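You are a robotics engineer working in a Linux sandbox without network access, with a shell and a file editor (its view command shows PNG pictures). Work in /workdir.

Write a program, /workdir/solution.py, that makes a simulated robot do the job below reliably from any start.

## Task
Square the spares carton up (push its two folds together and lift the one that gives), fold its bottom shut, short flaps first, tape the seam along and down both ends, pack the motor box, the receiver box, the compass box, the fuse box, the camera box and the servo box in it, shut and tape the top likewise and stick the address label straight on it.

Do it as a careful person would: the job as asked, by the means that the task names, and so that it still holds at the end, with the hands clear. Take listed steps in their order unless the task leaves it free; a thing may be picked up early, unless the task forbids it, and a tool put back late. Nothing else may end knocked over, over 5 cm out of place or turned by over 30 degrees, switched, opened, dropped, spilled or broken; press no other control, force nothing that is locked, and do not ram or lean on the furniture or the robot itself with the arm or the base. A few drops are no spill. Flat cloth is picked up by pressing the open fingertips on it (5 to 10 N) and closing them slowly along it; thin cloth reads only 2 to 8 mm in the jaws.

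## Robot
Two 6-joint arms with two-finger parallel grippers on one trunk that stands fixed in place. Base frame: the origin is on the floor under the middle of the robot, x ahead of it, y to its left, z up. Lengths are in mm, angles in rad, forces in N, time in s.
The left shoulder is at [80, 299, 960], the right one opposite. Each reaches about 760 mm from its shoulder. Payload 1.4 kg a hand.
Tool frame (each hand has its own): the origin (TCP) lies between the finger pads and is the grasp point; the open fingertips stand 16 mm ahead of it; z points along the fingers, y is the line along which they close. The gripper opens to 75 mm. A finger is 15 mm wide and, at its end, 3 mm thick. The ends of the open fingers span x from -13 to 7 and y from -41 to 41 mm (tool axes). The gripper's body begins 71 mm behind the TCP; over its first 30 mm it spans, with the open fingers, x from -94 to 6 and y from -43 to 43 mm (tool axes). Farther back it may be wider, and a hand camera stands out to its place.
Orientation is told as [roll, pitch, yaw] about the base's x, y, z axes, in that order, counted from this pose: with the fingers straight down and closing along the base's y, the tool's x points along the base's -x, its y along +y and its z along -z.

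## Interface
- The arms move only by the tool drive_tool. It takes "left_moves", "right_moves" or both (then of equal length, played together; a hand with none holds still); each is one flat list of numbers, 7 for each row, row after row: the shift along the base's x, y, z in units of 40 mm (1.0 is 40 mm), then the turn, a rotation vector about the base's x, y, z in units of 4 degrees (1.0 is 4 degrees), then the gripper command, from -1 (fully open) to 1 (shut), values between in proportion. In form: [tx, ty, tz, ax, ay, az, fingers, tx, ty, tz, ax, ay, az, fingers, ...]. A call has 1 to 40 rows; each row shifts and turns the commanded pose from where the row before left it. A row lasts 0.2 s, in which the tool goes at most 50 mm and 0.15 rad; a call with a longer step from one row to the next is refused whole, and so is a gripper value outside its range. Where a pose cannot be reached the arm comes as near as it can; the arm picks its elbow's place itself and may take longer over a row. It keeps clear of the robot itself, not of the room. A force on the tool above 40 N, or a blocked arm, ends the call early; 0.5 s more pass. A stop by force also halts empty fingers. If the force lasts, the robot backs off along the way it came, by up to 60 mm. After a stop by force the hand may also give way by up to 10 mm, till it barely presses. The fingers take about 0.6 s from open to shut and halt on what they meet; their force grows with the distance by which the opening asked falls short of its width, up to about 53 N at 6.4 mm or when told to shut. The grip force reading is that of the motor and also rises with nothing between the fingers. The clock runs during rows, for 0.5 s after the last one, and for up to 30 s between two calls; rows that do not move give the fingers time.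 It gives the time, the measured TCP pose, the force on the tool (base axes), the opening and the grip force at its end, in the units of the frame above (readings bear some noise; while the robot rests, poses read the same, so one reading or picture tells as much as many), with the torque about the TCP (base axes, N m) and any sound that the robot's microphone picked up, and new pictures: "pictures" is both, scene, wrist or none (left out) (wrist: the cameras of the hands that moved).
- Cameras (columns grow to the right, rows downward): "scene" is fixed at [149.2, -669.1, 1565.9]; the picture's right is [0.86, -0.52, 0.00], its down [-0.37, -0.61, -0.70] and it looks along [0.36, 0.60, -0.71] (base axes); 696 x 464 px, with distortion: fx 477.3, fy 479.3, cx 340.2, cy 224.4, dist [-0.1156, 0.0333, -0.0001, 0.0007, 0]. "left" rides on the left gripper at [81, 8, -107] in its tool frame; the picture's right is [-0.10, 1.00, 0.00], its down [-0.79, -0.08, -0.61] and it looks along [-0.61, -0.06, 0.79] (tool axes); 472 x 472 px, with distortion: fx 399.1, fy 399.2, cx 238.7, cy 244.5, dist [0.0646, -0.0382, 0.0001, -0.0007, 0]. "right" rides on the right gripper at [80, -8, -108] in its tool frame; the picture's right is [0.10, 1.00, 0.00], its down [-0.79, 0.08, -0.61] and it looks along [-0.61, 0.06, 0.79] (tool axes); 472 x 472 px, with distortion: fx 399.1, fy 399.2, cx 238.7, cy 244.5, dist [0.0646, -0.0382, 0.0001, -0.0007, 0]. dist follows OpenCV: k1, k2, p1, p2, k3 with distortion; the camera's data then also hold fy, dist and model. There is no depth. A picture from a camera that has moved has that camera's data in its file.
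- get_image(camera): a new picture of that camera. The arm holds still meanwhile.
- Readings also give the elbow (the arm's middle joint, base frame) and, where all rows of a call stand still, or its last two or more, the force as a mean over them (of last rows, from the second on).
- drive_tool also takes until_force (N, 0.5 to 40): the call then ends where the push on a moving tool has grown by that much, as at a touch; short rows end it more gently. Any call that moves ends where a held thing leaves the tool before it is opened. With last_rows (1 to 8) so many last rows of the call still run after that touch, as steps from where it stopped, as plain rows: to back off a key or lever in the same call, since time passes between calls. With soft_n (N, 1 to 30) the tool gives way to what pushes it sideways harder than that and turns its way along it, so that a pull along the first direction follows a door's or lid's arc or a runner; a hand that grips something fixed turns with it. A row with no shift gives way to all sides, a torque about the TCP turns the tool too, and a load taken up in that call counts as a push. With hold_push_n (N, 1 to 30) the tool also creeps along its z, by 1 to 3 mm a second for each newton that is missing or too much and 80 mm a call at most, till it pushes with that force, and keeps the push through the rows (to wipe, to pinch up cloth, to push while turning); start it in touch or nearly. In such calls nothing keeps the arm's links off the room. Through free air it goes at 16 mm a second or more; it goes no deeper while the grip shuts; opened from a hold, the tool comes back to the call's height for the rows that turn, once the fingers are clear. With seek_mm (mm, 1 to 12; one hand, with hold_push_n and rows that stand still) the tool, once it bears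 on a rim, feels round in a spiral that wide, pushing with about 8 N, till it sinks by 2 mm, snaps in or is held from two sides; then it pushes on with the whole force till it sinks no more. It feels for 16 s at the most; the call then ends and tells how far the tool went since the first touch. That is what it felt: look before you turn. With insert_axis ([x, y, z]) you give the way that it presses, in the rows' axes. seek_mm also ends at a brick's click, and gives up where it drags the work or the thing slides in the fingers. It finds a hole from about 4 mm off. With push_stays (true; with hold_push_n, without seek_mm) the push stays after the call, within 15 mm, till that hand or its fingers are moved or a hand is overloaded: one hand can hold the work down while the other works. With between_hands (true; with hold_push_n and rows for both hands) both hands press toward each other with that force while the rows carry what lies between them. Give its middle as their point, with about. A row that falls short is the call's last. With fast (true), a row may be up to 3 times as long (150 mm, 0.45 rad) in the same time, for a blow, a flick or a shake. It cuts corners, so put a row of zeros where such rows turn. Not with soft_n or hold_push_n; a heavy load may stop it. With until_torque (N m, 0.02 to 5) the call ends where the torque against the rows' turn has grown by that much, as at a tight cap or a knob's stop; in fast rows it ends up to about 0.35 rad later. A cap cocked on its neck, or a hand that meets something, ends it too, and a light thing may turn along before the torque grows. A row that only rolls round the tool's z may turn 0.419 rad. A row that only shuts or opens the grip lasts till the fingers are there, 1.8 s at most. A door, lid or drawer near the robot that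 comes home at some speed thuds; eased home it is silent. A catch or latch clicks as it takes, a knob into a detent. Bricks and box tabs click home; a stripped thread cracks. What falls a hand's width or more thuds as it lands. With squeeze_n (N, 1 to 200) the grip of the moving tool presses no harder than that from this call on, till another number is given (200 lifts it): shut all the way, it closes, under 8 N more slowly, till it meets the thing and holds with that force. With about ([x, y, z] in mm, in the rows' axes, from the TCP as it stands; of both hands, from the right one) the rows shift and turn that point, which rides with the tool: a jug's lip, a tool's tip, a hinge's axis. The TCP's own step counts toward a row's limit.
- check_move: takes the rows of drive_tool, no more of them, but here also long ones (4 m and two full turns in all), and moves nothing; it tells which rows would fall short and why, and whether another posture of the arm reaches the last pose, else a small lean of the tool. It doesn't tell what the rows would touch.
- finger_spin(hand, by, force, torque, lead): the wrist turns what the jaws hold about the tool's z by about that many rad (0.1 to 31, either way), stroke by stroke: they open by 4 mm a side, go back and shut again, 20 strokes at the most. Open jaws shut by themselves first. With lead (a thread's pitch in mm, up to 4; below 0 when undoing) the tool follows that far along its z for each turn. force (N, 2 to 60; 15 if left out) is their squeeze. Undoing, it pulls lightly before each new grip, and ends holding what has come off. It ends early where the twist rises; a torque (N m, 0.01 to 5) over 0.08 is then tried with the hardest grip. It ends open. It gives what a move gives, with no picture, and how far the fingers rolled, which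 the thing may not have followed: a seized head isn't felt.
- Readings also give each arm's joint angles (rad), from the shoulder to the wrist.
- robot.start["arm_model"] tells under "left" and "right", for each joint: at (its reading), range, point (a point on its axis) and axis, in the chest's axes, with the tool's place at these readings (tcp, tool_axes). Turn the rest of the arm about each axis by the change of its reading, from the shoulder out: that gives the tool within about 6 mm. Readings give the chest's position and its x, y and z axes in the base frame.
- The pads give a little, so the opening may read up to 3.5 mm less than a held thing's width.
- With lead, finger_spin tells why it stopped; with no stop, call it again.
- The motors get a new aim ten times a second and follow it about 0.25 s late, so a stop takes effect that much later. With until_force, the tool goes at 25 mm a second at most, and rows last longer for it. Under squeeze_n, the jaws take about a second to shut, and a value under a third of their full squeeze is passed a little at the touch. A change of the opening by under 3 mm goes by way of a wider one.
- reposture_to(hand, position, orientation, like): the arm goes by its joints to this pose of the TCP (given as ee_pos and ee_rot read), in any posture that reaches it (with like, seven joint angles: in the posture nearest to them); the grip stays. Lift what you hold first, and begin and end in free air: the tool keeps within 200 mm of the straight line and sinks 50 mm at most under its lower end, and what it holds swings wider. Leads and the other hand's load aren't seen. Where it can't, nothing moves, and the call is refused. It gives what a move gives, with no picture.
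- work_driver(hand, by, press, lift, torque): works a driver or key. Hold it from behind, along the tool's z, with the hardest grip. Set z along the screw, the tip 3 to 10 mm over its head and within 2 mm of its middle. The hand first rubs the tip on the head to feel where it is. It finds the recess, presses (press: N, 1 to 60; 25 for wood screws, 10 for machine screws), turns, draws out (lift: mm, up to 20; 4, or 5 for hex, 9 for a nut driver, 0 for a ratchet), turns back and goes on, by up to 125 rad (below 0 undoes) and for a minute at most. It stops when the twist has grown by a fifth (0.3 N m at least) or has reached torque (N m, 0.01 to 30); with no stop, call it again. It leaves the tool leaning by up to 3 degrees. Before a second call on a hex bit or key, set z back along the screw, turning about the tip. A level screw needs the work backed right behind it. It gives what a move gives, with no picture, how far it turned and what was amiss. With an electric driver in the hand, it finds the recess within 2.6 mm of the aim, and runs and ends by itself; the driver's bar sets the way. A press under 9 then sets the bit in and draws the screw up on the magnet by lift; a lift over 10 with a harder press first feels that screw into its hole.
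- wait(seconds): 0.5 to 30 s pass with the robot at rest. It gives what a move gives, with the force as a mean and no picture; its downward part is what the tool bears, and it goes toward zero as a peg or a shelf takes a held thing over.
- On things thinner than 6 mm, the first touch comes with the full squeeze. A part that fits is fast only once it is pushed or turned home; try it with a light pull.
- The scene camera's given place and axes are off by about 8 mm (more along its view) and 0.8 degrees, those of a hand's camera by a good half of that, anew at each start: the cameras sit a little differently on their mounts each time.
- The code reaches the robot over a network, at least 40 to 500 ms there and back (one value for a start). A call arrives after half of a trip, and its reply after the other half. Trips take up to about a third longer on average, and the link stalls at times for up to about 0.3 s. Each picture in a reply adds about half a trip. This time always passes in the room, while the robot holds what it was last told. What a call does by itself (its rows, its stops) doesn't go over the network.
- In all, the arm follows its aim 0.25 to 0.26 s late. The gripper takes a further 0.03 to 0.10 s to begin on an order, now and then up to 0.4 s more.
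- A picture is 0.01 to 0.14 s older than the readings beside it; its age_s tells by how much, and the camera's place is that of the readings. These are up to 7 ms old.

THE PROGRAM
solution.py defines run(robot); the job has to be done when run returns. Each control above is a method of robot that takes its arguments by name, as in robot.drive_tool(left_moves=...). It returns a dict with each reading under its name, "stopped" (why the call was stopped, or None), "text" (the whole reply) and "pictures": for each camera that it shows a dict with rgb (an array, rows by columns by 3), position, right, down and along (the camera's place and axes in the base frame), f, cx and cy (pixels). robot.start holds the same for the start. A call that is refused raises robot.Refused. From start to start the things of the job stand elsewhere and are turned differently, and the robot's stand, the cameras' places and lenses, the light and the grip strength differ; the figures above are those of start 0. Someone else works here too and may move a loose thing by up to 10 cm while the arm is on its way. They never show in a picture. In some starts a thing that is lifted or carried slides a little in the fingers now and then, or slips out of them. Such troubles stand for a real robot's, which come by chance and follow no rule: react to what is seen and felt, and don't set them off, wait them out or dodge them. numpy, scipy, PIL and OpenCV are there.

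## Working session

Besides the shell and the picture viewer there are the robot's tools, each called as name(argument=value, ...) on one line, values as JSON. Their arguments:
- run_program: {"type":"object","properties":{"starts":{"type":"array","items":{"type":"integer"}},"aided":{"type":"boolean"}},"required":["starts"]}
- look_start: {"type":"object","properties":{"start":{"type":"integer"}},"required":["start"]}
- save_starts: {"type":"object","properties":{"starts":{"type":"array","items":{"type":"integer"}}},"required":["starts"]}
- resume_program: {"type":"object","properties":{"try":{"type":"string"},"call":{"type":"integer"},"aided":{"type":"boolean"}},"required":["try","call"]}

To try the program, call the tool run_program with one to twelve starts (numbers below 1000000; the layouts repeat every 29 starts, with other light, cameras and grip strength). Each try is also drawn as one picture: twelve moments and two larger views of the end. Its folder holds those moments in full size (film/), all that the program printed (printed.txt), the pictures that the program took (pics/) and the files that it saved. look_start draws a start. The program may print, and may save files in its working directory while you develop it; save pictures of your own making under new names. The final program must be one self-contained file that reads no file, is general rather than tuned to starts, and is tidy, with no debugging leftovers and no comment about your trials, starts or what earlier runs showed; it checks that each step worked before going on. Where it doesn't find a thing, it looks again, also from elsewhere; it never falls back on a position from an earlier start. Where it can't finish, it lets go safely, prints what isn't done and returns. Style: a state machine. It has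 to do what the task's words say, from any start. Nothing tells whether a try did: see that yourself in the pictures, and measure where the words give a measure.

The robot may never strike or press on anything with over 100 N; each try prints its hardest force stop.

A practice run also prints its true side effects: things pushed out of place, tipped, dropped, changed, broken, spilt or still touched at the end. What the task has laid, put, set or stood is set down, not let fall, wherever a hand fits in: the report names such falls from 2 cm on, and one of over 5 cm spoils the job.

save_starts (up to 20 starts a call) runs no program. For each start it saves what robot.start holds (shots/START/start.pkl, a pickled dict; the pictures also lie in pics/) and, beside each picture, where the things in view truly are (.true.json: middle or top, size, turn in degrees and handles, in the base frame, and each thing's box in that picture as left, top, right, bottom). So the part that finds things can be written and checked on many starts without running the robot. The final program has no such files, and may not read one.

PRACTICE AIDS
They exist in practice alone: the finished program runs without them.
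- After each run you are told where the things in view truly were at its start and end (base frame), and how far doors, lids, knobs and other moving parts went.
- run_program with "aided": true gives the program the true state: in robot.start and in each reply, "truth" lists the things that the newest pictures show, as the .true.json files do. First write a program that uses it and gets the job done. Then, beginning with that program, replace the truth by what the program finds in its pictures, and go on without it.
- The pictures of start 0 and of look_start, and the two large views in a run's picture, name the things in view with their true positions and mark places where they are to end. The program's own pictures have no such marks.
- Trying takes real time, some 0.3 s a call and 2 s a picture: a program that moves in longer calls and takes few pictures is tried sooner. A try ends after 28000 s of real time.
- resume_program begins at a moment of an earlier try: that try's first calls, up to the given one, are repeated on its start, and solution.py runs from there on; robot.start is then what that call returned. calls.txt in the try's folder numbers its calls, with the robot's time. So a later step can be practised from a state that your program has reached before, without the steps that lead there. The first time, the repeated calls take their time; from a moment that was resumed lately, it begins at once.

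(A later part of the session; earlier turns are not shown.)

```bash
cd /workdir && cat src/d_bench.py
```

```text
from c_sight import *  # build: skip


# ---------------------------------------------------------------- finding, taking and setting down

SURVEY = [(210, 470, 940, -20, 50, -60), (200, 440, 910, -50, 50, -30), (490, 250, 1020, -70, 60, 40), (430, 70, 940, 0, 80, 20),
          (280, 100, 880, -50, 60, -30), (340, 200, 910, 50, 50, 30), (220, 510, 970, -40, 70, -20)]
ON_TABLE = vec(30, 30, 0, 0, 0, 20)
SQUEEZE = {'left': 16, 'right': 200}
CARRY_HEIGHT = {'left': 45, 'right': 130}
FLAT_HEIGHT, FLAT_SHEAR = TABLE + 6.1, 2.2
HAUNTS = [(Thing('sheet', vec(720, 30, TABLE), np.eye(3)), (160, 280), 15),
          (Carton('carton', vec(450, 80, FLAT_HEIGHT), turn(-Z * np.pi / 2), FLAT_SHEAR), (250, 250), 180),
          (Thing('gun', vec(600, -330, TABLE + 29), np.eye(3)), (220, 220), 50),
          (Thing('feeder', vec(500, -450, TABLE + 75), np.eye(3)), (250, 200), 50),
          *((Thing(name, vec(490, 290, TABLE), np.eye(3)), (300, 330), 180) for name in BOXES)]


def mirrored(side, x, y, z, course, dip, roll):
    """An open hand's aim, given as for the left hand."""
    return Aim.at(vec(x, y * SIDE[side], z), pointing(course * SIDE[side], dip, roll * SIDE[side]), 75)


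def doubt_of(thing):
    """How far a thing on the table may be from a guess, in each of its ways to vary."""
    if thing.name != 'carton':
        return ON_TABLE
    if thing.shear < 5:
        return np.r_[ON_TABLE, [0.3] * 9]
    if thing.lying:
        return np.r_[ON_TABLE, 15, [2] * 8]
    return np.r_[30, 0.5, 30, 0, 20, 0, 8, [2] * 4, np.where(thing.flaps[4:] > 75, 3, 12)]


@dataclass
class Hold:
    """A thing in a hand: how it lay before, and how it is gripped."""
    lay: Thing
    grip: Grip


class Bench(Mover):
    """Keeps track of where the things are, looks for them and moves them about."""

    def __init__(self, robot):
        super().__init__(robot)
        self.sight = Sight()
        self.things = {'unknown': Thing('unknown', TABLE * Z, np.eye(3))}
        self.held = {}
        self.guesses = []
        self.surveyed = [View(camera, picture, self.arms) for camera, picture in robot.start['pictures'].items()]

    def obstacles(self, *but):
        return [*TRUNK, *(b for name, thing in self.things.items() if name not in but for b in thing.blocks)]

    def rest(self, *sides):
        self.travel(**{side: mirrored(side, 290, 400, 990, -15, 62, 0) for side in sides})

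    def view(self, camera):
        view = View(camera, self.robot.get_image(camera=camera)['pictures'][camera], self.arms)
        view.settle(self.sight.errors)
        return view

    def gaze(self, side, target, distance, dips=(35, 65), afresh=False):
        """A picture from the nearest pose (or, afresh, from any) in which a hand's camera has the target in free view."""
        arm, blocks = self.arms[side], self.obstacles()
        point = MOUNTS[side][0] + distance * swing(Z, -X, 23)
        aims = [Aim.at(target, pointing(bearing(target - arm.chain.foot) + course, dip, roll) @ about(1, rad(23)), 75, point=point)
                for course, dip, roll in self.random.uniform((-90, dips[0], -90), (90, dips[1], 90), (700, 3))]
        eyes = np.array([aim.place + aim.axes @ MOUNTS[side][0] for aim in aims])
        hidden = sum(b.hides(target, eyes) for thing in self.things.values() if norm(thing.middle - target) > 60 for b in thing.blocks)
        effort = self.random.uniform(0, 5, len(aims)) if afresh else self.effort(side, aims)
        self.travel(**{side: aims[np.argmax(np.minimum(self.slack(side, aims, blocks), 25) - 20 * (hidden > 0) - effort)]})
        return self.view(side)

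    def effort(self, side, aims):
        """Roughly the seconds that it takes to get to each aim."""
        arm = self.arms[side]
        q = arm.chain.posture(np.array([aim.place for aim in aims]), np.array([aim.axes for aim in aims]))[0]
        return 1.5 * norm(q - arm.joints, axis=1)

    def look_round(self, askew):
        """Takes pictures of the whole table with both hands."""
        self.travel(right=mirrored('right', *SURVEY[-1]))
        for side in SIDE:
            for pose in SURVEY:
                self.travel(**{side: self.arms[side].eased(mirrored(side, *pose + vec(0, 0, 0, askew, 0, 0)))})
                self.surveyed.append(self.view(side))
        self.surveyed.append(self.view('scene'))

    def search(self, views, reaches):
        """Looks for every thing all over its part of the table; gives those that show well."""
        found = {}
        for thing, span, degrees in HAUNTS:
            shun = [b for other in found.values() for b in other.blocks]
            for askew in (0, 25, -25):
                guess = self.sight.seek(thing, views, span, degrees, shun)
                if thing.name == 'sheet':
                    support = max(self.sight.showing(guess, view) for view in views)
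                else:
                    finding, = self.sight.fit(views, [(guess.slid(guess.middle, askew), doubt_of(guess))], found.values(), reaches)
                    guess, support = finding.thing, finding.support
                if support > 0.5:
                    found[thing.name] = guess
                    break
        return found

    def take_stock(self):
        """Finds the things in the survey's pictures, and from them the errors of the arms and the cameras."""
        views, sight = self.surveyed, Sight()
        self.sight = sight
        by_camera = {camera: [view for view in views if view.camera == camera] for camera in DOUBTS}
        for side in SIDE:
            sight.find_tips(side, by_camera[side])
        for view in views:
            view.settle(sight.errors)
        known = [thing for thing in self.search(by_camera['scene'], (5, 3, 3)).values() if thing.name != 'sheet']
        if not known:
            raise Trouble('nothing shows in the scene camera')
        for side in SIDE:
            sight.align(side, by_camera[side], known)
        sight.fit(views, [(thing, doubt_of(thing)) for thing in known], reaches=(16, 12, 8, 5), calibrate=True)
        found = self.search(views, (16, 12, 8, 5, 3))
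        missing = [thing.name for thing, *_ in HAUNTS if thing.name not in found]
        if missing:
            raise Trouble('not found: ' + ', '.join(missing))
        carton = found['carton']
        found['carton'] = max([carton, carton.slid(carton.place, 180)], key=lambda guess: slit_contrast(guess, views))
        findings = sight.fit(views, [(thing, doubt_of(thing)) for thing in found.values()], reaches=(8, 5, 3, 3), calibrate=True)
        self.things = {finding.thing.name: finding.thing for finding in findings}
        for side, arm in self.arms.items():
            arm.chain = true_chain(side, sight.errors[side])
            arm.aim = arm.aim_of(arm.wanted, arm.aim.opening)

    def locate(self, views, guesses, spans=(0, 40, 130)):
        """The best fit to the views at or near one of the guesses at a thing, or None; it is kept as the thing's place."""
        others = [thing for name, thing in self.things.items() if name != guesses[0].name]
        for span in spans:
            starts = [self.sight.seek(guess, views, (span, span), span / 2) if span else guess for guess in guesses]
            best = max((self.sight.fit(views, [(start, doubt_of(start))], others, (24, 16, 12, 8, 5, 3, 3))[0] for start in starts),
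                       key=lambda finding: finding.support)
            if best.support > (0.72 if best.count > 100 else 0.62) and best.count > 12 and best.doubt[:3].max() < 4:
                self.things[best.thing.name] = best.thing
                return best.thing

    def find(self, side, name, views=()):
        """Looks for a thing in the given pictures, and then from other places."""
        known = self.things[name]
        found = views and self.locate(views, [known], (0, 40))
        for attempt in range(4):
            if found:
                return found
            found = self.locate([self.gaze(side, known.middle, 280, afresh=attempt > 0), self.view('scene')], [known], (0, 130, 250))
        raise Trouble(f'the {name} is not to be seen')

    def expect(self, carton, *others):
        """Notes how the carton should come out of a step, and how else it might."""
        self.things['carton'], self.guesses = carton, [carton, *others]

    def find_carton(self):
        """Measures the carton with all three cameras, unless nothing has happened to it since it was last measured."""
        for attempt in range(3):
            if self.guesses:
                views = [self.gaze(side, self.guesses[0].place, 340, afresh=attempt > 0) for side in SIDE]
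                if self.locate([*views, self.view('scene')], self.guesses):
                    self.guesses = []
        if self.guesses:
            raise Trouble('the carton does not look as it should')
        return self.things['carton']

    def above(self, side, aim, height):
        return self.arms[side].eased(aim.backed(20).shifted(height * Z))

    def best_grip(self, side, thing, grips):
        """Of grips with their drawbacks, the best one: the room that it has, the thing named to suit it, and the grip."""
        options = [(like, grip, drawback) for like in thing.likes() for grip, drawback in grips]
        aims = [grip.on(like, 75) for like, grip, _ in options]
        slack = self.slack(side, aims, self.obstacles(thing.name))
        best = np.argmax(2 * np.minimum(slack, 7) + np.minimum(slack, 18) / 2 - self.effort(side, aims) - [option[2] for option in options])
        return slack[best], *options[best][:2]

    def pick(self, side, name, grips):
        """Goes over a thing, makes sure that it still lies there, grips it and lifts it."""
        arm = self.arms[side]
        for _ in range(4):
            slack, thing, grip = self.best_grip(side, self.things[name], grips)
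            if slack < 1:
                raise Trouble(f'no room to grip the {name}')
            self.travel(**{side: self.above(side, grip.on(thing, 75), 45)})
            self.things[name] = thing
            seen = self.find(side, name, [self.view(side)])
            aim = grip.on(seen, 75)
            over = self.above(side, aim, 45)
            if norm(over.place - arm.aim.place) < 15 and norm(turn_of(over.axes @ arm.aim.axes.T)) < 0.25:
                break
        else:
            raise Trouble(f'the {name} does not stay in its place')
        self.move(speed=90, rest=1, **{side: [self.above(side, aim, 25), aim]})
        self.fingers(side, 0, 3, SQUEEZE[side])
        if abs(arm.width - grip.width) > 6:
            self.fingers(side, min(arm.width + 14, 75))
            self.move(**{side: over.opened(arm.aim.opening)})
            raise Trouble(f'the {name} is not squarely in the jaws')
        self.held[side], arm.load = Hold(self.things.pop(name), grip.squared()), grip.squared().load(name)
        self.move(speed=70, **{side: [arm.eased(arm.aim.shifted(20 * Z), 4), self.above(side, arm.aim, CARRY_HEIGHT[side])]})
        self.regard_hold(side)

    def check_hold(self, side):
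        hold = self.held[side]
        if abs(self.arms[side].width - hold.grip.width) > 8:
            raise Trouble(f'the {hold.lay.name} has slipped out of the jaws')

    def regard_hold(self, side, *cameras):
        """Measures how the held thing sits in the jaws; it may have slid in them or pivoted between the pads."""
        arm, hold = self.arms[side], self.held[side]
        self.check_hold(side)
        views, across = [self.view(camera) for camera in (side, 'scene', *cameras)], abs(hold.grip.axes[:, 1])
        for pivot in (0, 15, -15, 30, -30, 50, -50):
            guess = replace(hold.grip, axes=hold.grip.axes @ about(1, rad(pivot))).thing(hold.lay.name, arm.now())
            finding, = self.sight.fit(views, [(guess, np.r_[8 - 7 * across, 0.5 + 6 * across])], self.things.values(), (28, 18, 12, 8, 5, 3))
            if finding.support > 0.6:
                hold.grip = Grip.of(finding.thing, arm.now(), hold.grip.width)
                break
        return hold.grip

    def put(self, side, goal):
        """Sets the held thing down in the given pose and takes the hand off it."""
        arm = self.arms[side]
        self.travel(**{side: self.above(side, self.held[side].grip.on(goal), CARRY_HEIGHT[side])})
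        aim = self.regard_hold(side).on(goal)
        self.move(speed=70, **{side: [arm.eased(aim.shifted(10 * Z)), arm.eased(aim.shifted(-2 * Z), margin=0).gently()]})
        self.release(side, goal, 75)
        self.move(**{side: self.above(side, arm.aim, 45)})

    def release(self, side, thing, opening):
        arm = self.arms[side]
        arm.load = Load()
        self.move(rest=1, **{side: arm.aim})
        self.fingers(side, opening, 3)
        del self.held[side]
        self.things[thing.name] = thing
```

```bash
cd /workdir && sed -n 1,300p src/e_job.py
```

```text
from d_bench import *  # build: skip


# ---------------------------------------------------------------- the job

FLAT_PLACE, WORK_PLACE, LYING_PLACE, PACK_PLACE, LABEL_PLACE = np.array([(435, -15, 0), (440, -25, 0), (460, 30, 0), (440, 45, 0), (435, 40, 0)])
SEAM = 125.0
WORK_ZONES = [block((435, 0, TABLE), (470, 500, 400)), block((425, 0, TABLE), (230, 590, 400))]
BOX_LINE = 310.0
AGAIN_FROM = {'open_carton': 'square_carton', 'fetch_gun': 'fold_long_flaps', 'tape_seam': 'fold_long_flaps', 'stick_label': 'peel_label'}
# Each box's place in the carton (along the seam, away from the robot, over the floor), where it is gripped and how the hand leans.
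SLOTS = {'servo': (26, 26, 0, -10, 2, 4), 'compass': (-30, 26, 0, 9, 11, 4), 'receiver': (29, -32, 0, -12, 2, -4),
         'fuse': (-29, -32, 0, 11, 11, -4), 'camera': (0, 26, 27, 0, 5, 4), 'motor': (0, -31, 24, 0, 5, -6)}


def table_of(x, xs, rows):
    return [np.interp(x, xs, column) for column in zip(*rows)]


def gun_grip(lean, at, camera):
    return Grip(vec(at, 33, -5), frame(swing(-Z, X, lean), camera), 22)


CARRYING_GRIP, TAPING_GRIP = gun_grip(22, -195, -X), gun_grip(7, -184, X)


def box_grips(name):
    """Grips from above on a box, with their drawbacks; the more the hand leans, the farther it reaches."""
    size, grips = BOXES[name][0], []
    for quarter, lean, skew in product((0, 1), (0, 15, 30, 42, 48, 53), (0, -14, 14)):
        ahead = heading(90 * quarter + skew)
        place = -ahead * np.interp(lean, (0, 42, 53), (0, 7, size[quarter] / 2 - 2)) + max(size[2] - 4 - lean / 10, 22, lean - 25) * Z
        if size[1 - quarter] < 52 or not skew:
            drawback = lean / 15 + max(lean - 42, 0) / 3 + abs(skew) / 3 + size[1 - quarter] / 5
            grips.append((Grip(place, frame(swing(-Z, ahead, lean), -ahead), size[1 - quarter]), drawback))
    return grips


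def slot(carton, name):
    """A box in its place in the carton."""
    along, away, height = SLOTS[name][:3]
    top, seam, far = carton.lid()
    return Thing(name, top + along * seam + away * far + (height - 96) * Z, np.column_stack([seam, -far, Z]))


def packing_grip(name):
    size, (offset, lean, aside) = BOXES[name][0], SLOTS[name][3:]
    return Grip(vec(offset + 3, 0, size[2]), frame(swing(-Z, -X, lean), X), size[1])


def flap_aim(carton, wall, angle, axes, press=0.0, radius=64.0, aside=0.0):
    """The fingertips on the outer face (pressing below zero: the inner face) of a wall's upper flap."""
    middle, out, _, height = carton.wall(wall)
    hinge, face = middle + CARD / 2 * out + height * Z + aside, swing(out, Z, angle) * (-1 if press < 0 else 1)
    return Aim.touching(hinge + radius * swing(Z, -out, angle) + 2 * face, face, axes, abs(press))


class Job(Bench):
    """The state machine: each state does one step, checks it and names the next state."""

    def __init__(self, robot):
        super().__init__(robot)
        self.visits, self.failures = Counter(), Counter()
        self.end = 'bottom'
        self.packed = []
        self.spread = False
        self.gun_home = self.gun_park = self.front = self.label_skew = None

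    def run(self, state='survey'):
        while state:
            try:
                state = self.enter(state)
            except (Trouble, self.robot.Refused) as trouble:
                print(f'{state}: {trouble}')
                state = self.recover(state)

    def enter(self, state):
        self.visits[state, self.end] += 1
        if self.visits[state, self.end] > 24:
            raise Trouble('no headway')
        return getattr(self, state)()

    def recover(self, state):
        """Lets go safely after a step has failed, and names the state from which to try it again, if any."""
        self.failures[state, self.end] += 1
        if 'carton' in self.things and not self.guesses:
            self.expect(self.things['carton'])
        for step, side in product((self.back_off, self.empty_hand, self.rest), SIDE):
            with suppress(Trouble, self.robot.Refused):
                step(side)
        if self.failures[state, self.end] <= (8 if state in ('clear_boxes', 'pack') else 3):
            return AGAIN_FROM.get(state, state)
        print(f'Not done: {state.replace("_", " ")} (at the {self.end} of the carton) and all that follows it.')

    def back_off(self, side):
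        arm = self.arms[side]
        now = replace(arm.now(), opening=arm.aim.opening)
        self.move(speed=80, **{side: [now, self.above(side, now, 30)]})
        self.learn_droop(side, 0)

    def empty_hand(self, side):
        """Puts a held thing back where it lay; one that has slipped out is taken to lie under the hand."""
        if side in self.held:
            lay = self.held[side].lay
            try:
                self.check_hold(side)
            except Trouble:
                return self.release(side, lay.slid(self.arms[side].aim.place, 0), 75)
            self.put(side, lay)

    # ------------------------------------------------------------ making room

    def survey(self):
        self.look_round((0, 15, -15)[len(self.surveyed) // 15 % 3])
        self.take_stock()
        self.gun_home = self.things['gun']
        self.front = min(b.corners()[:, 0].min() + 25 * (name == 'carton') for name in ('carton', 'gun', *BOXES) for b in self.things[name].blocks)
        return 'park_gun'

    def parking(self):
        """A pose for the tape gun that is out of the way, and in which it can be taken with either grip."""
        gun, blocks = self.gun_home, self.obstacles('gun')
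        tried = []
        for x, y, degrees in self.random.uniform((self.front + 40, -520, -130), (600, -300, 130), (2500, 3)):
            goal = gun.slid((x, y), degrees)
            middles, radii = goal.balls()
            room = min(*((b.distance(middles) - radii).min() for b in (*WORK_ZONES, *self.things['feeder'].blocks[:1])),
                       middles[:-3, 0].min() - self.front, middles[:-3, 1].min() + 580)
            if room > 0:
                tried.append((goal, room))
        if not tried:
            raise Trouble('no room for the tape gun')
        slack = [self.slack('right', [grip.on(goal, 75).shifted(rise * Z) for goal, _ in tried], blocks + more) for rise in (0, 30)
                 for grip, more in [(CARRYING_GRIP, []), (TAPING_GRIP, standing(WORK_PLACE, SEAM, 0).blocks[:8])]]
        worth = [min(room / 2, ease, 18) + min(room, 80) / 20 - norm(turn_of(goal.axes @ gun.axes.T)) for (goal, room), ease in zip(tried, np.min(slack, 0))]
        return tried[np.argmax(worth)][0]

    def park_gun(self):
        self.gun_park = self.parking()
        self.pick('right', 'gun', [(CARRYING_GRIP, 0)])
        self.put('right', self.gun_park)
        return 'clear_boxes'

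    def free_spot(self, name, grip):
        """A pose for the held box that is out of the way, and from which it can be packed."""
        blocks = self.obstacles()
        others = np.array([thing.place for thing in self.things.values()])
        spots = self.random.uniform((self.front + 40, BOX_LINE + 5, TABLE), (590, 530, TABLE), (1200, 3))
        room = np.minimum(norm(spots[:, None] - others, axis=-1).min(1) - 78, np.min([b.distance(spots) for b in blocks], 0) - 48)
        goals = [Thing(name, spot, about(2, self.random.uniform(0, 7))) for spot in spots[room > 0]]
        if not goals:
            raise Trouble(f'no room for the {name} box')
        room = np.minimum(room[room > 0], self.slack('left', [grip.on(goal, 75) for goal in goals], blocks))
        blocks += standing(PACK_PLACE, SEAM, 90).blocks
        later = np.max([self.slack('left', [packing_grip(name).on(goal.slid(goal.place, degrees), 75) for goal in goals], blocks)
                        for degrees in (0, 180)], 0)
        edge = [norm(goal.place[:2] - (410, 380)) for goal in goals]
        return goals[np.argmax(3 * np.minimum(room, 8) + np.minimum(room, 18) / 2 + np.clip(later, 0, 15) + np.divide(edge, 50))]

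    def restage(self, name):
        """Moves a box out of the way, to where it is easy to take; or first the neighbour that hems it in."""
        box = self.things[name]
        names = sorted((other for other in BOXES if other in self.things), key=lambda other: norm(self.things[other].place - box.place))
        name = next((other for other in names if self.best_grip('left', self.things[other], box_grips(other))[0] > 2), name)
        self.pick('left', name, box_grips(name))
        self.put('left', self.free_spot(name, self.held['left'].grip))

    def clear_boxes(self):
        in_way = [name for name in BOXES if self.things[name].place[1] < BOX_LINE]
        if not in_way:
            self.expect(self.things['carton'])
            return 'centre_carton'
        self.restage(min(in_way, key=lambda name: norm(self.things[name].place - self.left.chain.foot)))
        return 'clear_boxes'

    def centre_carton(self):
        """Slides the flat carton under two fingertips till it lies straight between the arms."""
        carton = self.find_carton()
        angle = wrap(-90 - bearing(carton.axes[:, 0]))
        if norm((FLAT_PLACE - carton.place)[:2]) < 20 and abs(angle) < 7:
            return 'open_carton'
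        angle = np.clip(angle, -60, 60)
        limit = min(self.things['sheet'].at(0, y, 0)[0] for y in (-210, 210)) - 20
        poses = [carton]
        for share, turned in [(0.5, 0), (1, 0.2), (1, 0.4), (1, 0.6), (1, 0.8), (1, 1)]:
            pose = carton.slid(carton.place + share * (FLAT_PLACE - carton.place), turned * angle)
            poses.append(pose.slid(pose.place - X * max(0, *(b.corners()[:, 0].max() - limit for b in pose.blocks)), 0))
        ways = {}
        for side, arm in self.arms.items():
            local = (100 * SIDE[side] * heading(90 - angle / 2) + np.clip(390 - carton.place[0], 0, 60) * heading(-angle / 2) + 4 * Z) @ carton.axes
            spots = [pose.at(*local) for pose in poses]
            aims = [arm.eased(Aim.touching(spot, Z, pointing(bearing(spot - arm.chain.foot), 62)), margin=0.25) for spot in spots]
            pulls = [2 * (b - a) / max(norm(b - a), 8) for a, b in zip(spots[:1] + spots, spots)]
            ways[side] = [aims[0].shifted(10 * Z), aims[0].pushing(-Z).gently(), *(aim.pushing(pull - 4.5 * Z) for aim, pull in zip(aims, pulls)), aims[-1], aims[-1].shifted(40 * Z)]
        self.travel(**{side: way[0].shifted(30 * Z) for side, way in ways.items()})
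        self.expect(poses[-1], poses[3], carton)
        self.move(speed=70, **ways)
        return 'centre_carton'

    # ------------------------------------------------------------ squaring

    def beside_fold(self, along, height, tilt, force=(0, 0, 0), ahead=0.0):
        """Fingertips by the lying carton, measured from the middle of the wall that it lies on; they point rightward by `tilt`."""
        carton = self.things['carton']
        u, v, _ = carton.axes.T
        spot = vec(*carton.wall('front')[0][:2], TABLE + height) + along * u
        return Aim.at(spot, frame(swing(-Z, u, tilt) + ahead * v, -v), 0, force, vec(0, 0, 16))

    def sheared(self, shear):
        carton = self.things['carton']
        u, _, w = carton.axes.T
        return replace(carton, place=carton.wall('front')[0] + 80 * swing(u, w, shear), shear=shear)

    def open_carton(self):
        """Pushes the two folds together and lifts the left one, which breaks the creases."""
        u = self.things['carton'].axes[:, 0]

        def pinch(angle, press, gap=0.0, height=0.0, rock=0.0):
            along, rise = 110 - 220 * cos(rad(angle)), 220 * sin(rad(angle))
            line, down = unit((270 - along) * u - rise * Z), -2 * Z * (height == 0)
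            return (self.beside_fold(along - 2 - gap, rise + height, max(25, 5 + 0.45 * angle) - rock, press * line + down * (angle == 0)),
                    self.beside_fold(273 + gap, height, min(5, 50 - 0.85 * angle), down - press * (line @ u) * u))

        def follow(speed, *steps):
            self.move(speed=speed, **dict(zip(SIDE, map(list, zip(*(pinch(*step) for step in steps))))))

        self.travel(**dict(zip(SIDE, pinch(0, 0, 18, 20))))
        self.expect(*(self.sheared(shear) for shear in (15, FLAT_SHEAR, 40)))
        follow(25, (0, 0, 14, 1), (0, 0, 14), (0, 0))
        follow(70, (0, 18), (8, 18))
        for more in (0, 2, 4):
            follow(70, (10, 25), (10, 25, 0, 0, 17), (13, 24), (18, 18 + more), (24, 13 + more), (30, 10 + more), (38, 7.5))
            if norm(self.left.reached() - self.right.reached()) < 375:
                break
            follow(70, (25, 5), (12, 10))
        else:
            follow(60, (0, 8), (0, 0))
            raise Trouble('the folds do not give')
        follow(80, (48, 6), (60, 4.5), (75, 3.5), (90, 3), (90, 0), (75, 0), (60, 0), (45, 0), (30, 0), (22, 0), (22, 0, 40, 25))
        return 'square_carton'

    def square_carton(self):
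        """Stands the end walls up and folds them well past square, so that they spring back to square."""
        carton = self.find_carton()
        if carton.shear < 7:
            return 'centre_carton'
        if carton.shear > 70:
            return 'stand_carton'
        u = carton.axes[:, 0]

        def astride(angle, push=0.0, press=0.0, off=0.0):
            """One fingertip on the right wall and one on or over the top, with the fold between them."""
            fold = 110 * X + 3 * Z + 160 * swing(X, Z, angle) + (4 + off) * swing(X, Z, angle / 2)
            tilt = np.interp(angle, (75, 100, 136), (35, 27, 19))
            tip = fold - 23 * swing(X, Z, max(angle, 55)) + 25 * swing(-X, Z, tilt)
            return self.beside_fold(tip[0], tip[2], -tilt, push * swing(u, Z, angle + 90) - press * Z, 0.6).opened(50)

        stop = self.beside_fold(-116, 1, 42, -2 * Z)
        self.travel(left=stop.backed(35).shifted(-8 * u), right=astride(carton.shear, off=55))
        self.expect(*(self.sheared(shear) for shear in (85, 55, 20)))
        self.move(speed=70, left=[stop.shifted(6 * Z - 10 * u), stop.gently()], right=[astride(carton.shear, off=20), astride(carton.shear)])
        self.move(speed=70, right=[astride(angle, *table_of(angle, (75, 104), [(3, 0), (1.5, 9)])) for angle in np.linspace(carton.shear + 5, 104, 9)])
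        self.move(left=[stop.shifted(-5 * u), stop.backed(90), self.left.eased(stop.backed(200))])
        self.move(speed=50, rest=40, right=[astride(112, 0.7, 8.5), astride(120, 0, 8), *(astride(angle, 0, 8).gently() for angle in (128, 136))])
        self.move(speed=70, right=[*(astride(angle) for angle in (136, 123, 110)), astride(90, off=10), astride(85, off=60)])
        return 'square_carton'

    # ------------------------------------------------------------ turning the carton

    def carry(self, way, outcomes):
        """Clamps the end walls between the fingertips, like a wheel on its axle; the way pairs the axle's places with the carton's turns."""
        def clamp(side, axle, carton, press, gap=0.0):
            sign = SIDE[side]
            out = sign * heading(carton.seam)
            reach = 113 * out + sign * carton.brace
            course, dip = table_of(sign * (carton.seam - 90), (-35, 0, 35), [(40, 22), (28, 20), (15, 31)])
            aim = Aim.touching(axle + reach + gap * out, out, pointing(bearing(-out) + sign * course, dip, -60 * sign))
            slab = Block(axle, frame(out, Z), vec(150, 150, 115 + 1.5 * abs(90 - carton.shear)))
            return self.roomy(side, aim.pushing(-press * unit(reach)), [slab])

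        self.travel(**{side: clamp(side, *way[0], 0, 22) for side in SIDE})
        self.expect(*outcomes)
        self.move(speed=50, **{side: [clamp(side, *way[0], 0), clamp(side, *way[0], 7.5)] for side in SIDE})
        for step in way[1:]:
            if abs(norm(self.left.reached() - self.right.reached()) - 226) > 22:
                raise Trouble('the carton is not between the fingertips')
            self.move(speed=70, rest=1, **{side: clamp(side, *step, 7.5) for side in SIDE})
        self.move(speed=50, **{side: [clamp(side, *way[-1], 0), clamp(side, *way[-1], 0, 22)] for side in SIDE})

    def tumble(self, carton, reach, offset, goal):
        """Lifts the carton by its near side, so that it swings a quarter turn, and sets it down as the goal."""
        seam, far = heading(carton.seam), heading(goal.seam - 90)
        axle, end = carton.place - reach * heading(carton.seam - 90) + offset * Z, goal.place + (reach + 5) * Z + offset * far
        high = TABLE + 14 + max(norm(np.cross(b.corners() - axle, seam), axis=1).max() for b in carton.blocks)
        swung = goal.slid(axle, carton.seam - goal.seam)
        self.carry([(axle, carton), (vec(*axle[:2], high), swung), (vec(*end[:2], high) - 25 * far, goal), (end, goal)],
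                   [goal, carton.slid(end + reach * far, goal.seam - carton.seam), swung, carton])

    def stand_carton(self):
        """Stands the lying carton up: at first on its top flaps, later on its taped bottom."""
```

```bash
cd /workdir && sed -n 300,560p src/e_job.py
```

```text
        """Stands the lying carton up: at first on its top flaps, later on its taped bottom."""
        if not self.find_carton().lying:
            return 'fold_short_flaps' if self.end == 'bottom' else 'spread_flaps'
        place, lower = (WORK_PLACE, 0) if self.end == 'bottom' else (PACK_PLACE, 90)
        carton = self.shift(LYING_PLACE, 98, 66)
        self.tumble(carton, 54, 0, standing(place, SEAM - 3, lower, 180 - carton.shear))
        return 'stand_carton'

    def lay_carton(self):
        """Lays the carton on its side, the open top toward the robot."""
        carton = self.find_carton()
        if carton.lying:
            self.end, self.spread = 'top', False
            return 'stand_carton'
        axes = np.column_stack([-heading(105), heading(15), Z])
        self.tumble(carton, 44, -12, replace(carton, place=LYING_PLACE + (TABLE + 83) * Z, axes=axes))
        return 'lay_carton'

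    def shift(self, place, seam, within=18.0):
        """Slides the carton to a place, unless it is near enough."""
        for _ in range(3):
            carton = self.find_carton()
            goal = carton.slid(place, seam - carton.seam)
            if norm(goal.place - carton.place) < within and abs(seam - carton.seam) < within / 3:
                return carton
            halfway = carton.slid((carton.place + goal.place) / 2, (seam - carton.seam) / 2)
            self.carry([(step.place + rise * Z, step) for step, rise in [(carton, 8), (halfway, 16), (goal, 10)]], [goal, carton])
        raise Trouble('the carton does not go to its place')

    # ------------------------------------------------------------ folding

    def spread_flaps(self):
        """Bends the short flaps outward, so that the hand has room in the carton."""
        carton = self.shift(PACK_PLACE, SEAM, 24)
        axes = {'left': pointing(carton.seam - 180, 68), 'right': pointing(carton.seam - 90, 55)}

        def on_flap(side, angle, press=0.01):
            return flap_aim(carton, side, -angle, axes[side], -press, 62)

        self.travel(**{side: on_flap(side, -22).shifted(50 * Z) for side in SIDE})
        self.expect(carton.folded(short=-38), carton)
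        self.spread = True
        self.move(speed=70, **{side: [on_flap(side, -22), on_flap(side, -5)] + [
            on_flap(side, angle, np.interp(angle, (0, 40, 75, 100), (3, 7, 5.5, 4))) for angle in range(10, 116, 15)] for side in SIDE})
        self.move(**{side: [on_flap(side, angle) for angle in (115, 90, 65, 40, 15)] + [on_flap(side, 0).shifted(45 * Z)] for side in SIDE})
        return 'pack'

    def fold_short_flaps(self):
        """Folds both short flaps right down into the carton, so that they spring back no farther than level."""
        carton = self.shift(WORK_PLACE if self.end == 'bottom' else PACK_PLACE, SEAM, 27)
        _, seam, far = carton.lid()
        leans = {'left': [(42, 22, -10), (45, 22, -10), (57, 0, 3), (12, -2, 4), (0, 0, 0)],
                 'right': [(40, 40, 26), (36, 38, 26), (46, 13, 20), (11, 1, 4), (0, 8, 0)]}
        starts = {side: carton.flaps[FLAPS.index((side, 1))] for side in SIDE}

        def on_flap(side, angle, pressing=1.0):
            out = SIDE[side] * seam
            lean, aside, spin = table_of(angle, (-40, 0, 90, 165, 178), leans[side])
            press = np.interp(angle - starts[side], (0, 25, 50, 75, 100, 130), (0, 1.5, 3, 3.5, 3.5, 3.4) if self.spread else (0, 6.5, 7.5, 5.8, 4, 3.4))
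            axes = frame(swing(swing(-Z, -out, lean), far, aside), out) @ about(2, rad(spin))
            squared = replace(carton, shear=np.interp(angle, (0, 80), (carton.shear, 90)))
            return self.arms[side].eased(flap_aim(squared, side, angle, axes, pressing * press, aside=SIDE[side] * carton.brace), 20, 0.02)

        self.travel(**{side: arm.eased(on_flap(side, starts[side]).shifted(30 * SIDE[side] * seam)) for side, arm in self.arms.items()})
        self.expect(replace(carton.folded(short=92), shear=90.0), carton.folded(short=45), carton)
        self.move(speed=60, **{side: [on_flap(side, angle) for angle in np.linspace(starts[side], 128, 14)] for side in SIDE})
        short = 0
        for side, arm in self.arms.items():
            self.move(speed=50, rest=2, **{side: [on_flap(side, angle) for angle in (140, 152, 165, 176)]})
            short = max(short, (arm.aim.spot - arm.reached()) @ seam * SIDE[side])
            self.move(speed=80, **{side: [on_flap(side, angle) for angle in (165, 152, 140, 128)]})
        self.move(**{side: [on_flap(side, angle, 0) for angle in np.linspace(128, 25, 8)] for side in SIDE})
        self.spread = True
        if short > 16:
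            raise Trouble('a short flap does not go down')
        return 'fold_long_flaps'

    def fold_long_flaps(self):
        """Folds both long flaps down; then the left hand holds them with a finger on each."""
        carton = self.shift(WORK_PLACE, SEAM - 3)
        top, seam, far = carton.lid()
        walls = {'left': 'front', 'right': 'back'}

        def on_flap(side, angle):
            course, dip, roll = table_of(angle, (0, 90), {'left': [(-34, 25, -48), (0, 52, -14)], 'right': [(111, 27, -68), (112, 41, -78)]}[side])
            press = np.interp(angle, (0, 15, 30, 50, 70, 90), (0, 5.5, 8, 6.5, 5.3, 6.5))
            aim = flap_aim(carton, walls[side], angle, pointing(carton.seam - 180 + course, dip, roll), press, 62, 16 * SIDE[side] * seam)
            return self.arms[side].eased(aim, 20)

        self.travel(**{side: on_flap(side, -20) for side in SIDE})
        self.expect(*(carton.folded(long=angle) for angle in (90, 50, 15)))
        self.move(speed=50, rest=1, **{side: [on_flap(side, angle) for angle in range(0, 91, 10)] for side in SIDE})
        pressing, beyond = self.left.aim, np.clip((self.left.reached() - top) @ far, 12, 34)
        openings = np.linspace(0, beyond + 20, 6)[[1, 2, 3, 4, 5, 5]]
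        self.play([{'left': Aim.touching(pressing.spot, Z, pressing.axes, 6.5, opening)} for opening in openings])
        self.move(left=Aim.touching(top + 16 * seam + (beyond / 2 - 10) * far + 2 * Z, Z, pointing(carton.seam - 180, 52), 17, openings[-1]))
        self.move(right=[self.right.aim.shifted(0 * Z), self.right.aim.shifted(40 * Z - 50 * far)])
        if abs(self.left.reached()[2] - self.left.aim.spot[2]) > 9:
            raise Trouble('the long flaps do not lie flat')
        return 'fetch_gun'

    # ------------------------------------------------------------ taping

    def fetch_gun(self):
        carton = self.things['carton']
        if not self.locate([self.gaze('right', carton.place, 320), self.view('scene'), self.view('left')], [carton]):
            raise Trouble('the carton does not look shut')
        self.pick('right', 'gun', [(TAPING_GRIP, 0)])
        if norm(turn_of(self.held['right'].grip.axes @ TAPING_GRIP.axes.T)) > rad(10):
            self.put('right', self.gun_park)
            return 'fetch_gun'
        return 'tape_seam'

    def tape_seam(self):
        """Rolls the tape up the right end, along the seam and down the left end, and cuts it by tilting the gun."""
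        carton, grip = self.things['carton'], self.held['right'].grip
        top, seam, far = carton.lid()

        def roller(along, height, pitch, force=(0, 0)):
            ahead = swing(-seam, -Z, pitch)
            gun = Thing('gun', top + along * seam + height * Z, np.column_stack([ahead, np.cross(ahead, far), -far]))
            return grip.on(gun, 0, force[0] * seam + force[1] * Z)

        self.travel(right=roller(-165, -20, 108))
        grip = self.regard_hold('right', 'left')
        self.move(speed=60, right=roller(-140, -50, 108))
        self.home_in('right')
        self.move(speed=50, rest=1, right=[roller(-126, -50, 108), roller(-126, -50, 108, (5, 0))])
        self.move(speed=50, right=[roller(-126, -40, 108, (5, 1)), roller(-126, -8, 108, (5, 1))])
        self.move(speed=50, right=[roller(-126, -8, 108, (0, 1)), roller(-126, 22, 110, (0, 1)), roller(-100, 26, 112, (1, 0)),
                                   roller(-100, 14, 112, (1, 0)), roller(-100, 14, 112, (1, -6)), roller(-45, 14, 115, (1, -6))])
        corner = Aim.touching(top + 85 * seam + 64 * far + 2 * Z, Z, pointing(carton.seam - 208, 22, -32), 16)
        self.move(left=[self.left.aim.shifted(0 * Z), self.left.aim.shifted(25 * Z + 15 * seam), corner.shifted(25 * Z), corner.shifted(0 * Z), corner])
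        self.move(speed=60, right=[roller(30, 14, 88, (1, -6)), roller(100, 14, 58, (1, -6))])
        self.move(speed=50, right=[roller(100, 14, 56, (1, 0)), roller(128, 16, 40, (1, 0)), roller(130, -10, 37, (0, -1)),
                                   roller(126, -12, 37, (-5, -1)), roller(126, -55, 37, (-5, -1))])
        self.heard = ''
        for pitch in (50, 60, 70, 80):
            if 'snap' not in self.heard:
                self.move(speed=50, right=roller(126, -55, pitch, (-4, 0)))
        self.move(right=[self.right.aim.shifted(0 * Z), self.right.aim.shifted(30 * seam), self.right.aim.shifted(30 * seam + 90 * Z)],
                  left=[corner.shifted(0 * Z), corner.shifted(35 * Z + 40 * far)])
        if 'snap' not in self.heard:
            raise Trouble('the tape was not cut')
        return 'stow_gun'

    def stow_gun(self):
        self.expect(self.things['carton'], self.things['carton'].folded(long=50))
        self.put('right', self.gun_park)
        return 'lay_carton' if self.end == 'bottom' else 'turn_for_label'

    # ------------------------------------------------------------ packing

    def pack(self):
        """Puts the next box in its place: four side by side and two on top, all clear of the short flaps' swing."""
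        name = next(name for name in SLOTS if name not in self.packed)
        carton = self.find_carton()
        grip = packing_grip(name)
        self.rest('right')
        if self.best_grip('left', self.things[name], [(grip, 0)])[0] < 4:
            self.restage(name)
            return 'pack'
        self.pick('left', name, [(grip, 0)])
        goal = slot(carton, name)
        aim = grip.on(goal.varied(vec(0, 0, 0, -SLOTS[name][5], 0, 0)))
        aside = 8 * np.sign(SLOTS[name][0]) * goal.axes[:, 0] * (len(self.packed) % 2)
        way = [self.left.eased(aim.shifted(aside * (height < 50) + height * Z)) for height in np.linspace(TABLE + 190 - goal.place[2], 32, 4)]
        self.travel(left=way[0])
        self.move(left=way[1:])
        self.home_in('left')
        sits = self.regard_hold('left').thing(name, aim)
        aim = aim.shifted(goal.middle - sits.middle)
        self.move(speed=40, rest=1, left=[aim.shifted(aside + 28 * Z), aim.shifted(aside + 7 * Z), aim.shifted(6 * Z)])
        self.home_in('left')
        self.move(speed=40, left=aim.shifted(-2 * Z))
        self.release('left', goal, grip.width + 8)
        self.packed.append(name)
        del self.things[name]
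        self.move(left=[step.opened(grip.width + 8) for step in (aim.shifted(22 * Z), *way[-2::-1])])
        return 'pack' if len(self.packed) < len(SLOTS) else 'fold_short_flaps'

    # ------------------------------------------------------------ labelling

    def label_pinch(self, skew, dip, opening=0.0):
        """The fingers above and below the label's overhanging end, askew to its length."""
        feeder = self.things['feeder']
        return Aim.at(feeder.at(-47, -skew / 6, 0), pointing(bearing(feeder.axes[:, 0]) + skew, dip, 90), opening, point=vec(-3, 0, 8))

    def least_dip(self, skew):
        dips = np.arange(8, 46, 2)
        slack = np.min([self.slack('right', [self.label_pinch(skew, dip, 24).backed(back) for dip in dips], TRUNK) for back in (0, 25)], 0)
        return dips[np.argmax(slack > 5)] if slack.max() > 5 else 90

    def turn_for_label(self):
        """Turns the carton to suit the way in which the right hand can best take the label."""
        self.label_skew = min(range(-30, 36, 5), key=lambda skew: max(self.least_dip(skew), 12) + abs(skew) / 8)
        self.shift(LABEL_PLACE, 92 - self.label_skew)
        return 'return_gun'

    def return_gun(self):
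        self.pick('right', 'gun', [(CARRYING_GRIP, 0)])
        self.put('right', self.gun_home)
        return 'peel_label'

    def peel_label(self):
        feeder, arm = self.find('right', 'feeder'), self.right
        pinch = self.label_pinch(self.label_skew, max(self.least_dip(self.label_skew), 10), 24)
        self.travel(right=arm.eased(pinch.backed(40)))
        self.move(speed=50, right=pinch.backed(24))
        self.home_in('right')
        self.move(speed=40, right=pinch)
        self.fingers('right', 0, 3)
        self.move(speed=40, right=[arm.eased(arm.aim.shifted(rise * Z - back * feeder.axes[:, 0]), margin=0.02)
                                   for back, rise in [(12, 3), (30, 14), (35, 45), (35, 110)]])
        return 'stick_label'

    def stick_label(self):
        """Holds the label just over its place, pins it with the left hand, lets it go and rubs it down."""
        carton, arm, skew = self.things['carton'], self.right, self.label_skew
        top, seam, far = carton.lid()
        goal = Thing('label', top + 2 * Z - 30 * far - 25 * seam, np.column_stack([seam, -far, Z]))
        flat = Aim.at(goal.at(-47, -skew / 6, 0), pointing(carton.seam + skew, 0, 90), point=vec(-3, 0, 8))
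        grip = Grip.of(goal, flat, 0)
        aim = Aim.at(flat.spot + 9 * Z, pointing(carton.seam + skew, 11, 90), point=flat.point)
        arm.load = grip.load('label')
        self.travel(right=aim.shifted(60 * Z))
        self.home_in('right')
        views = [self.gaze('left', goal.place + 50 * Z, 220, (50, 80)), self.view('scene')]
        finding, = self.sight.fit(views, [(grip.thing('label', arm.now()), vec(8, 8, 8, 6, 12, 8))], [carton], (28, 18, 12, 8, 5, 3))
        if finding.support < 0.4:
            raise Trouble('the label is not in the fingers')
        spin = turn(Z * rad(wrap(bearing(goal.axes[:, 1]) - bearing(finding.thing.axes[:, 1]))))
        reach = spin @ (finding.thing.place - arm.reached())
        aim = Aim.at(goal.place + 9 * Z - norm(reach) * heading(bearing(reach)), spin @ aim.axes, point=aim.point)
        self.move(speed=35, right=[aim.shifted(45 * Z), aim])
        arm.load = Load()

        def rub(along, across, press=5.0):
            return Aim.touching(goal.at(along, across, 0), Z, pointing(-65, 55, -20), press)

        self.travel(left=rub(15, 0).shifted(35 * Z))
        self.move(speed=50, rest=1, left=[rub(15, 0, 0), rub(15, 0)])
        self.fingers('right', 10)
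        self.move(speed=35, right=[arm.aim.backed(15), arm.eased(arm.aim.backed(50))])
        self.rest('right')
        self.move(speed=60, left=[rub(*spot) for spot in [(48, 0), (48, 29), (15, 15), (0, 29), (-48, 29), (-15, 10), (-48, 0), (-15, -10),
                                                          (-48, -29), (0, -29), (15, -15), (48, -29), (48, -29, 0)]])
        self.move(left=self.left.aim.shifted(40 * Z))
        self.things['label'] = goal
        return 'retire'

    def retire(self):
        self.rest(*SIDE)


def run(robot):
    Job(robot).run()
```

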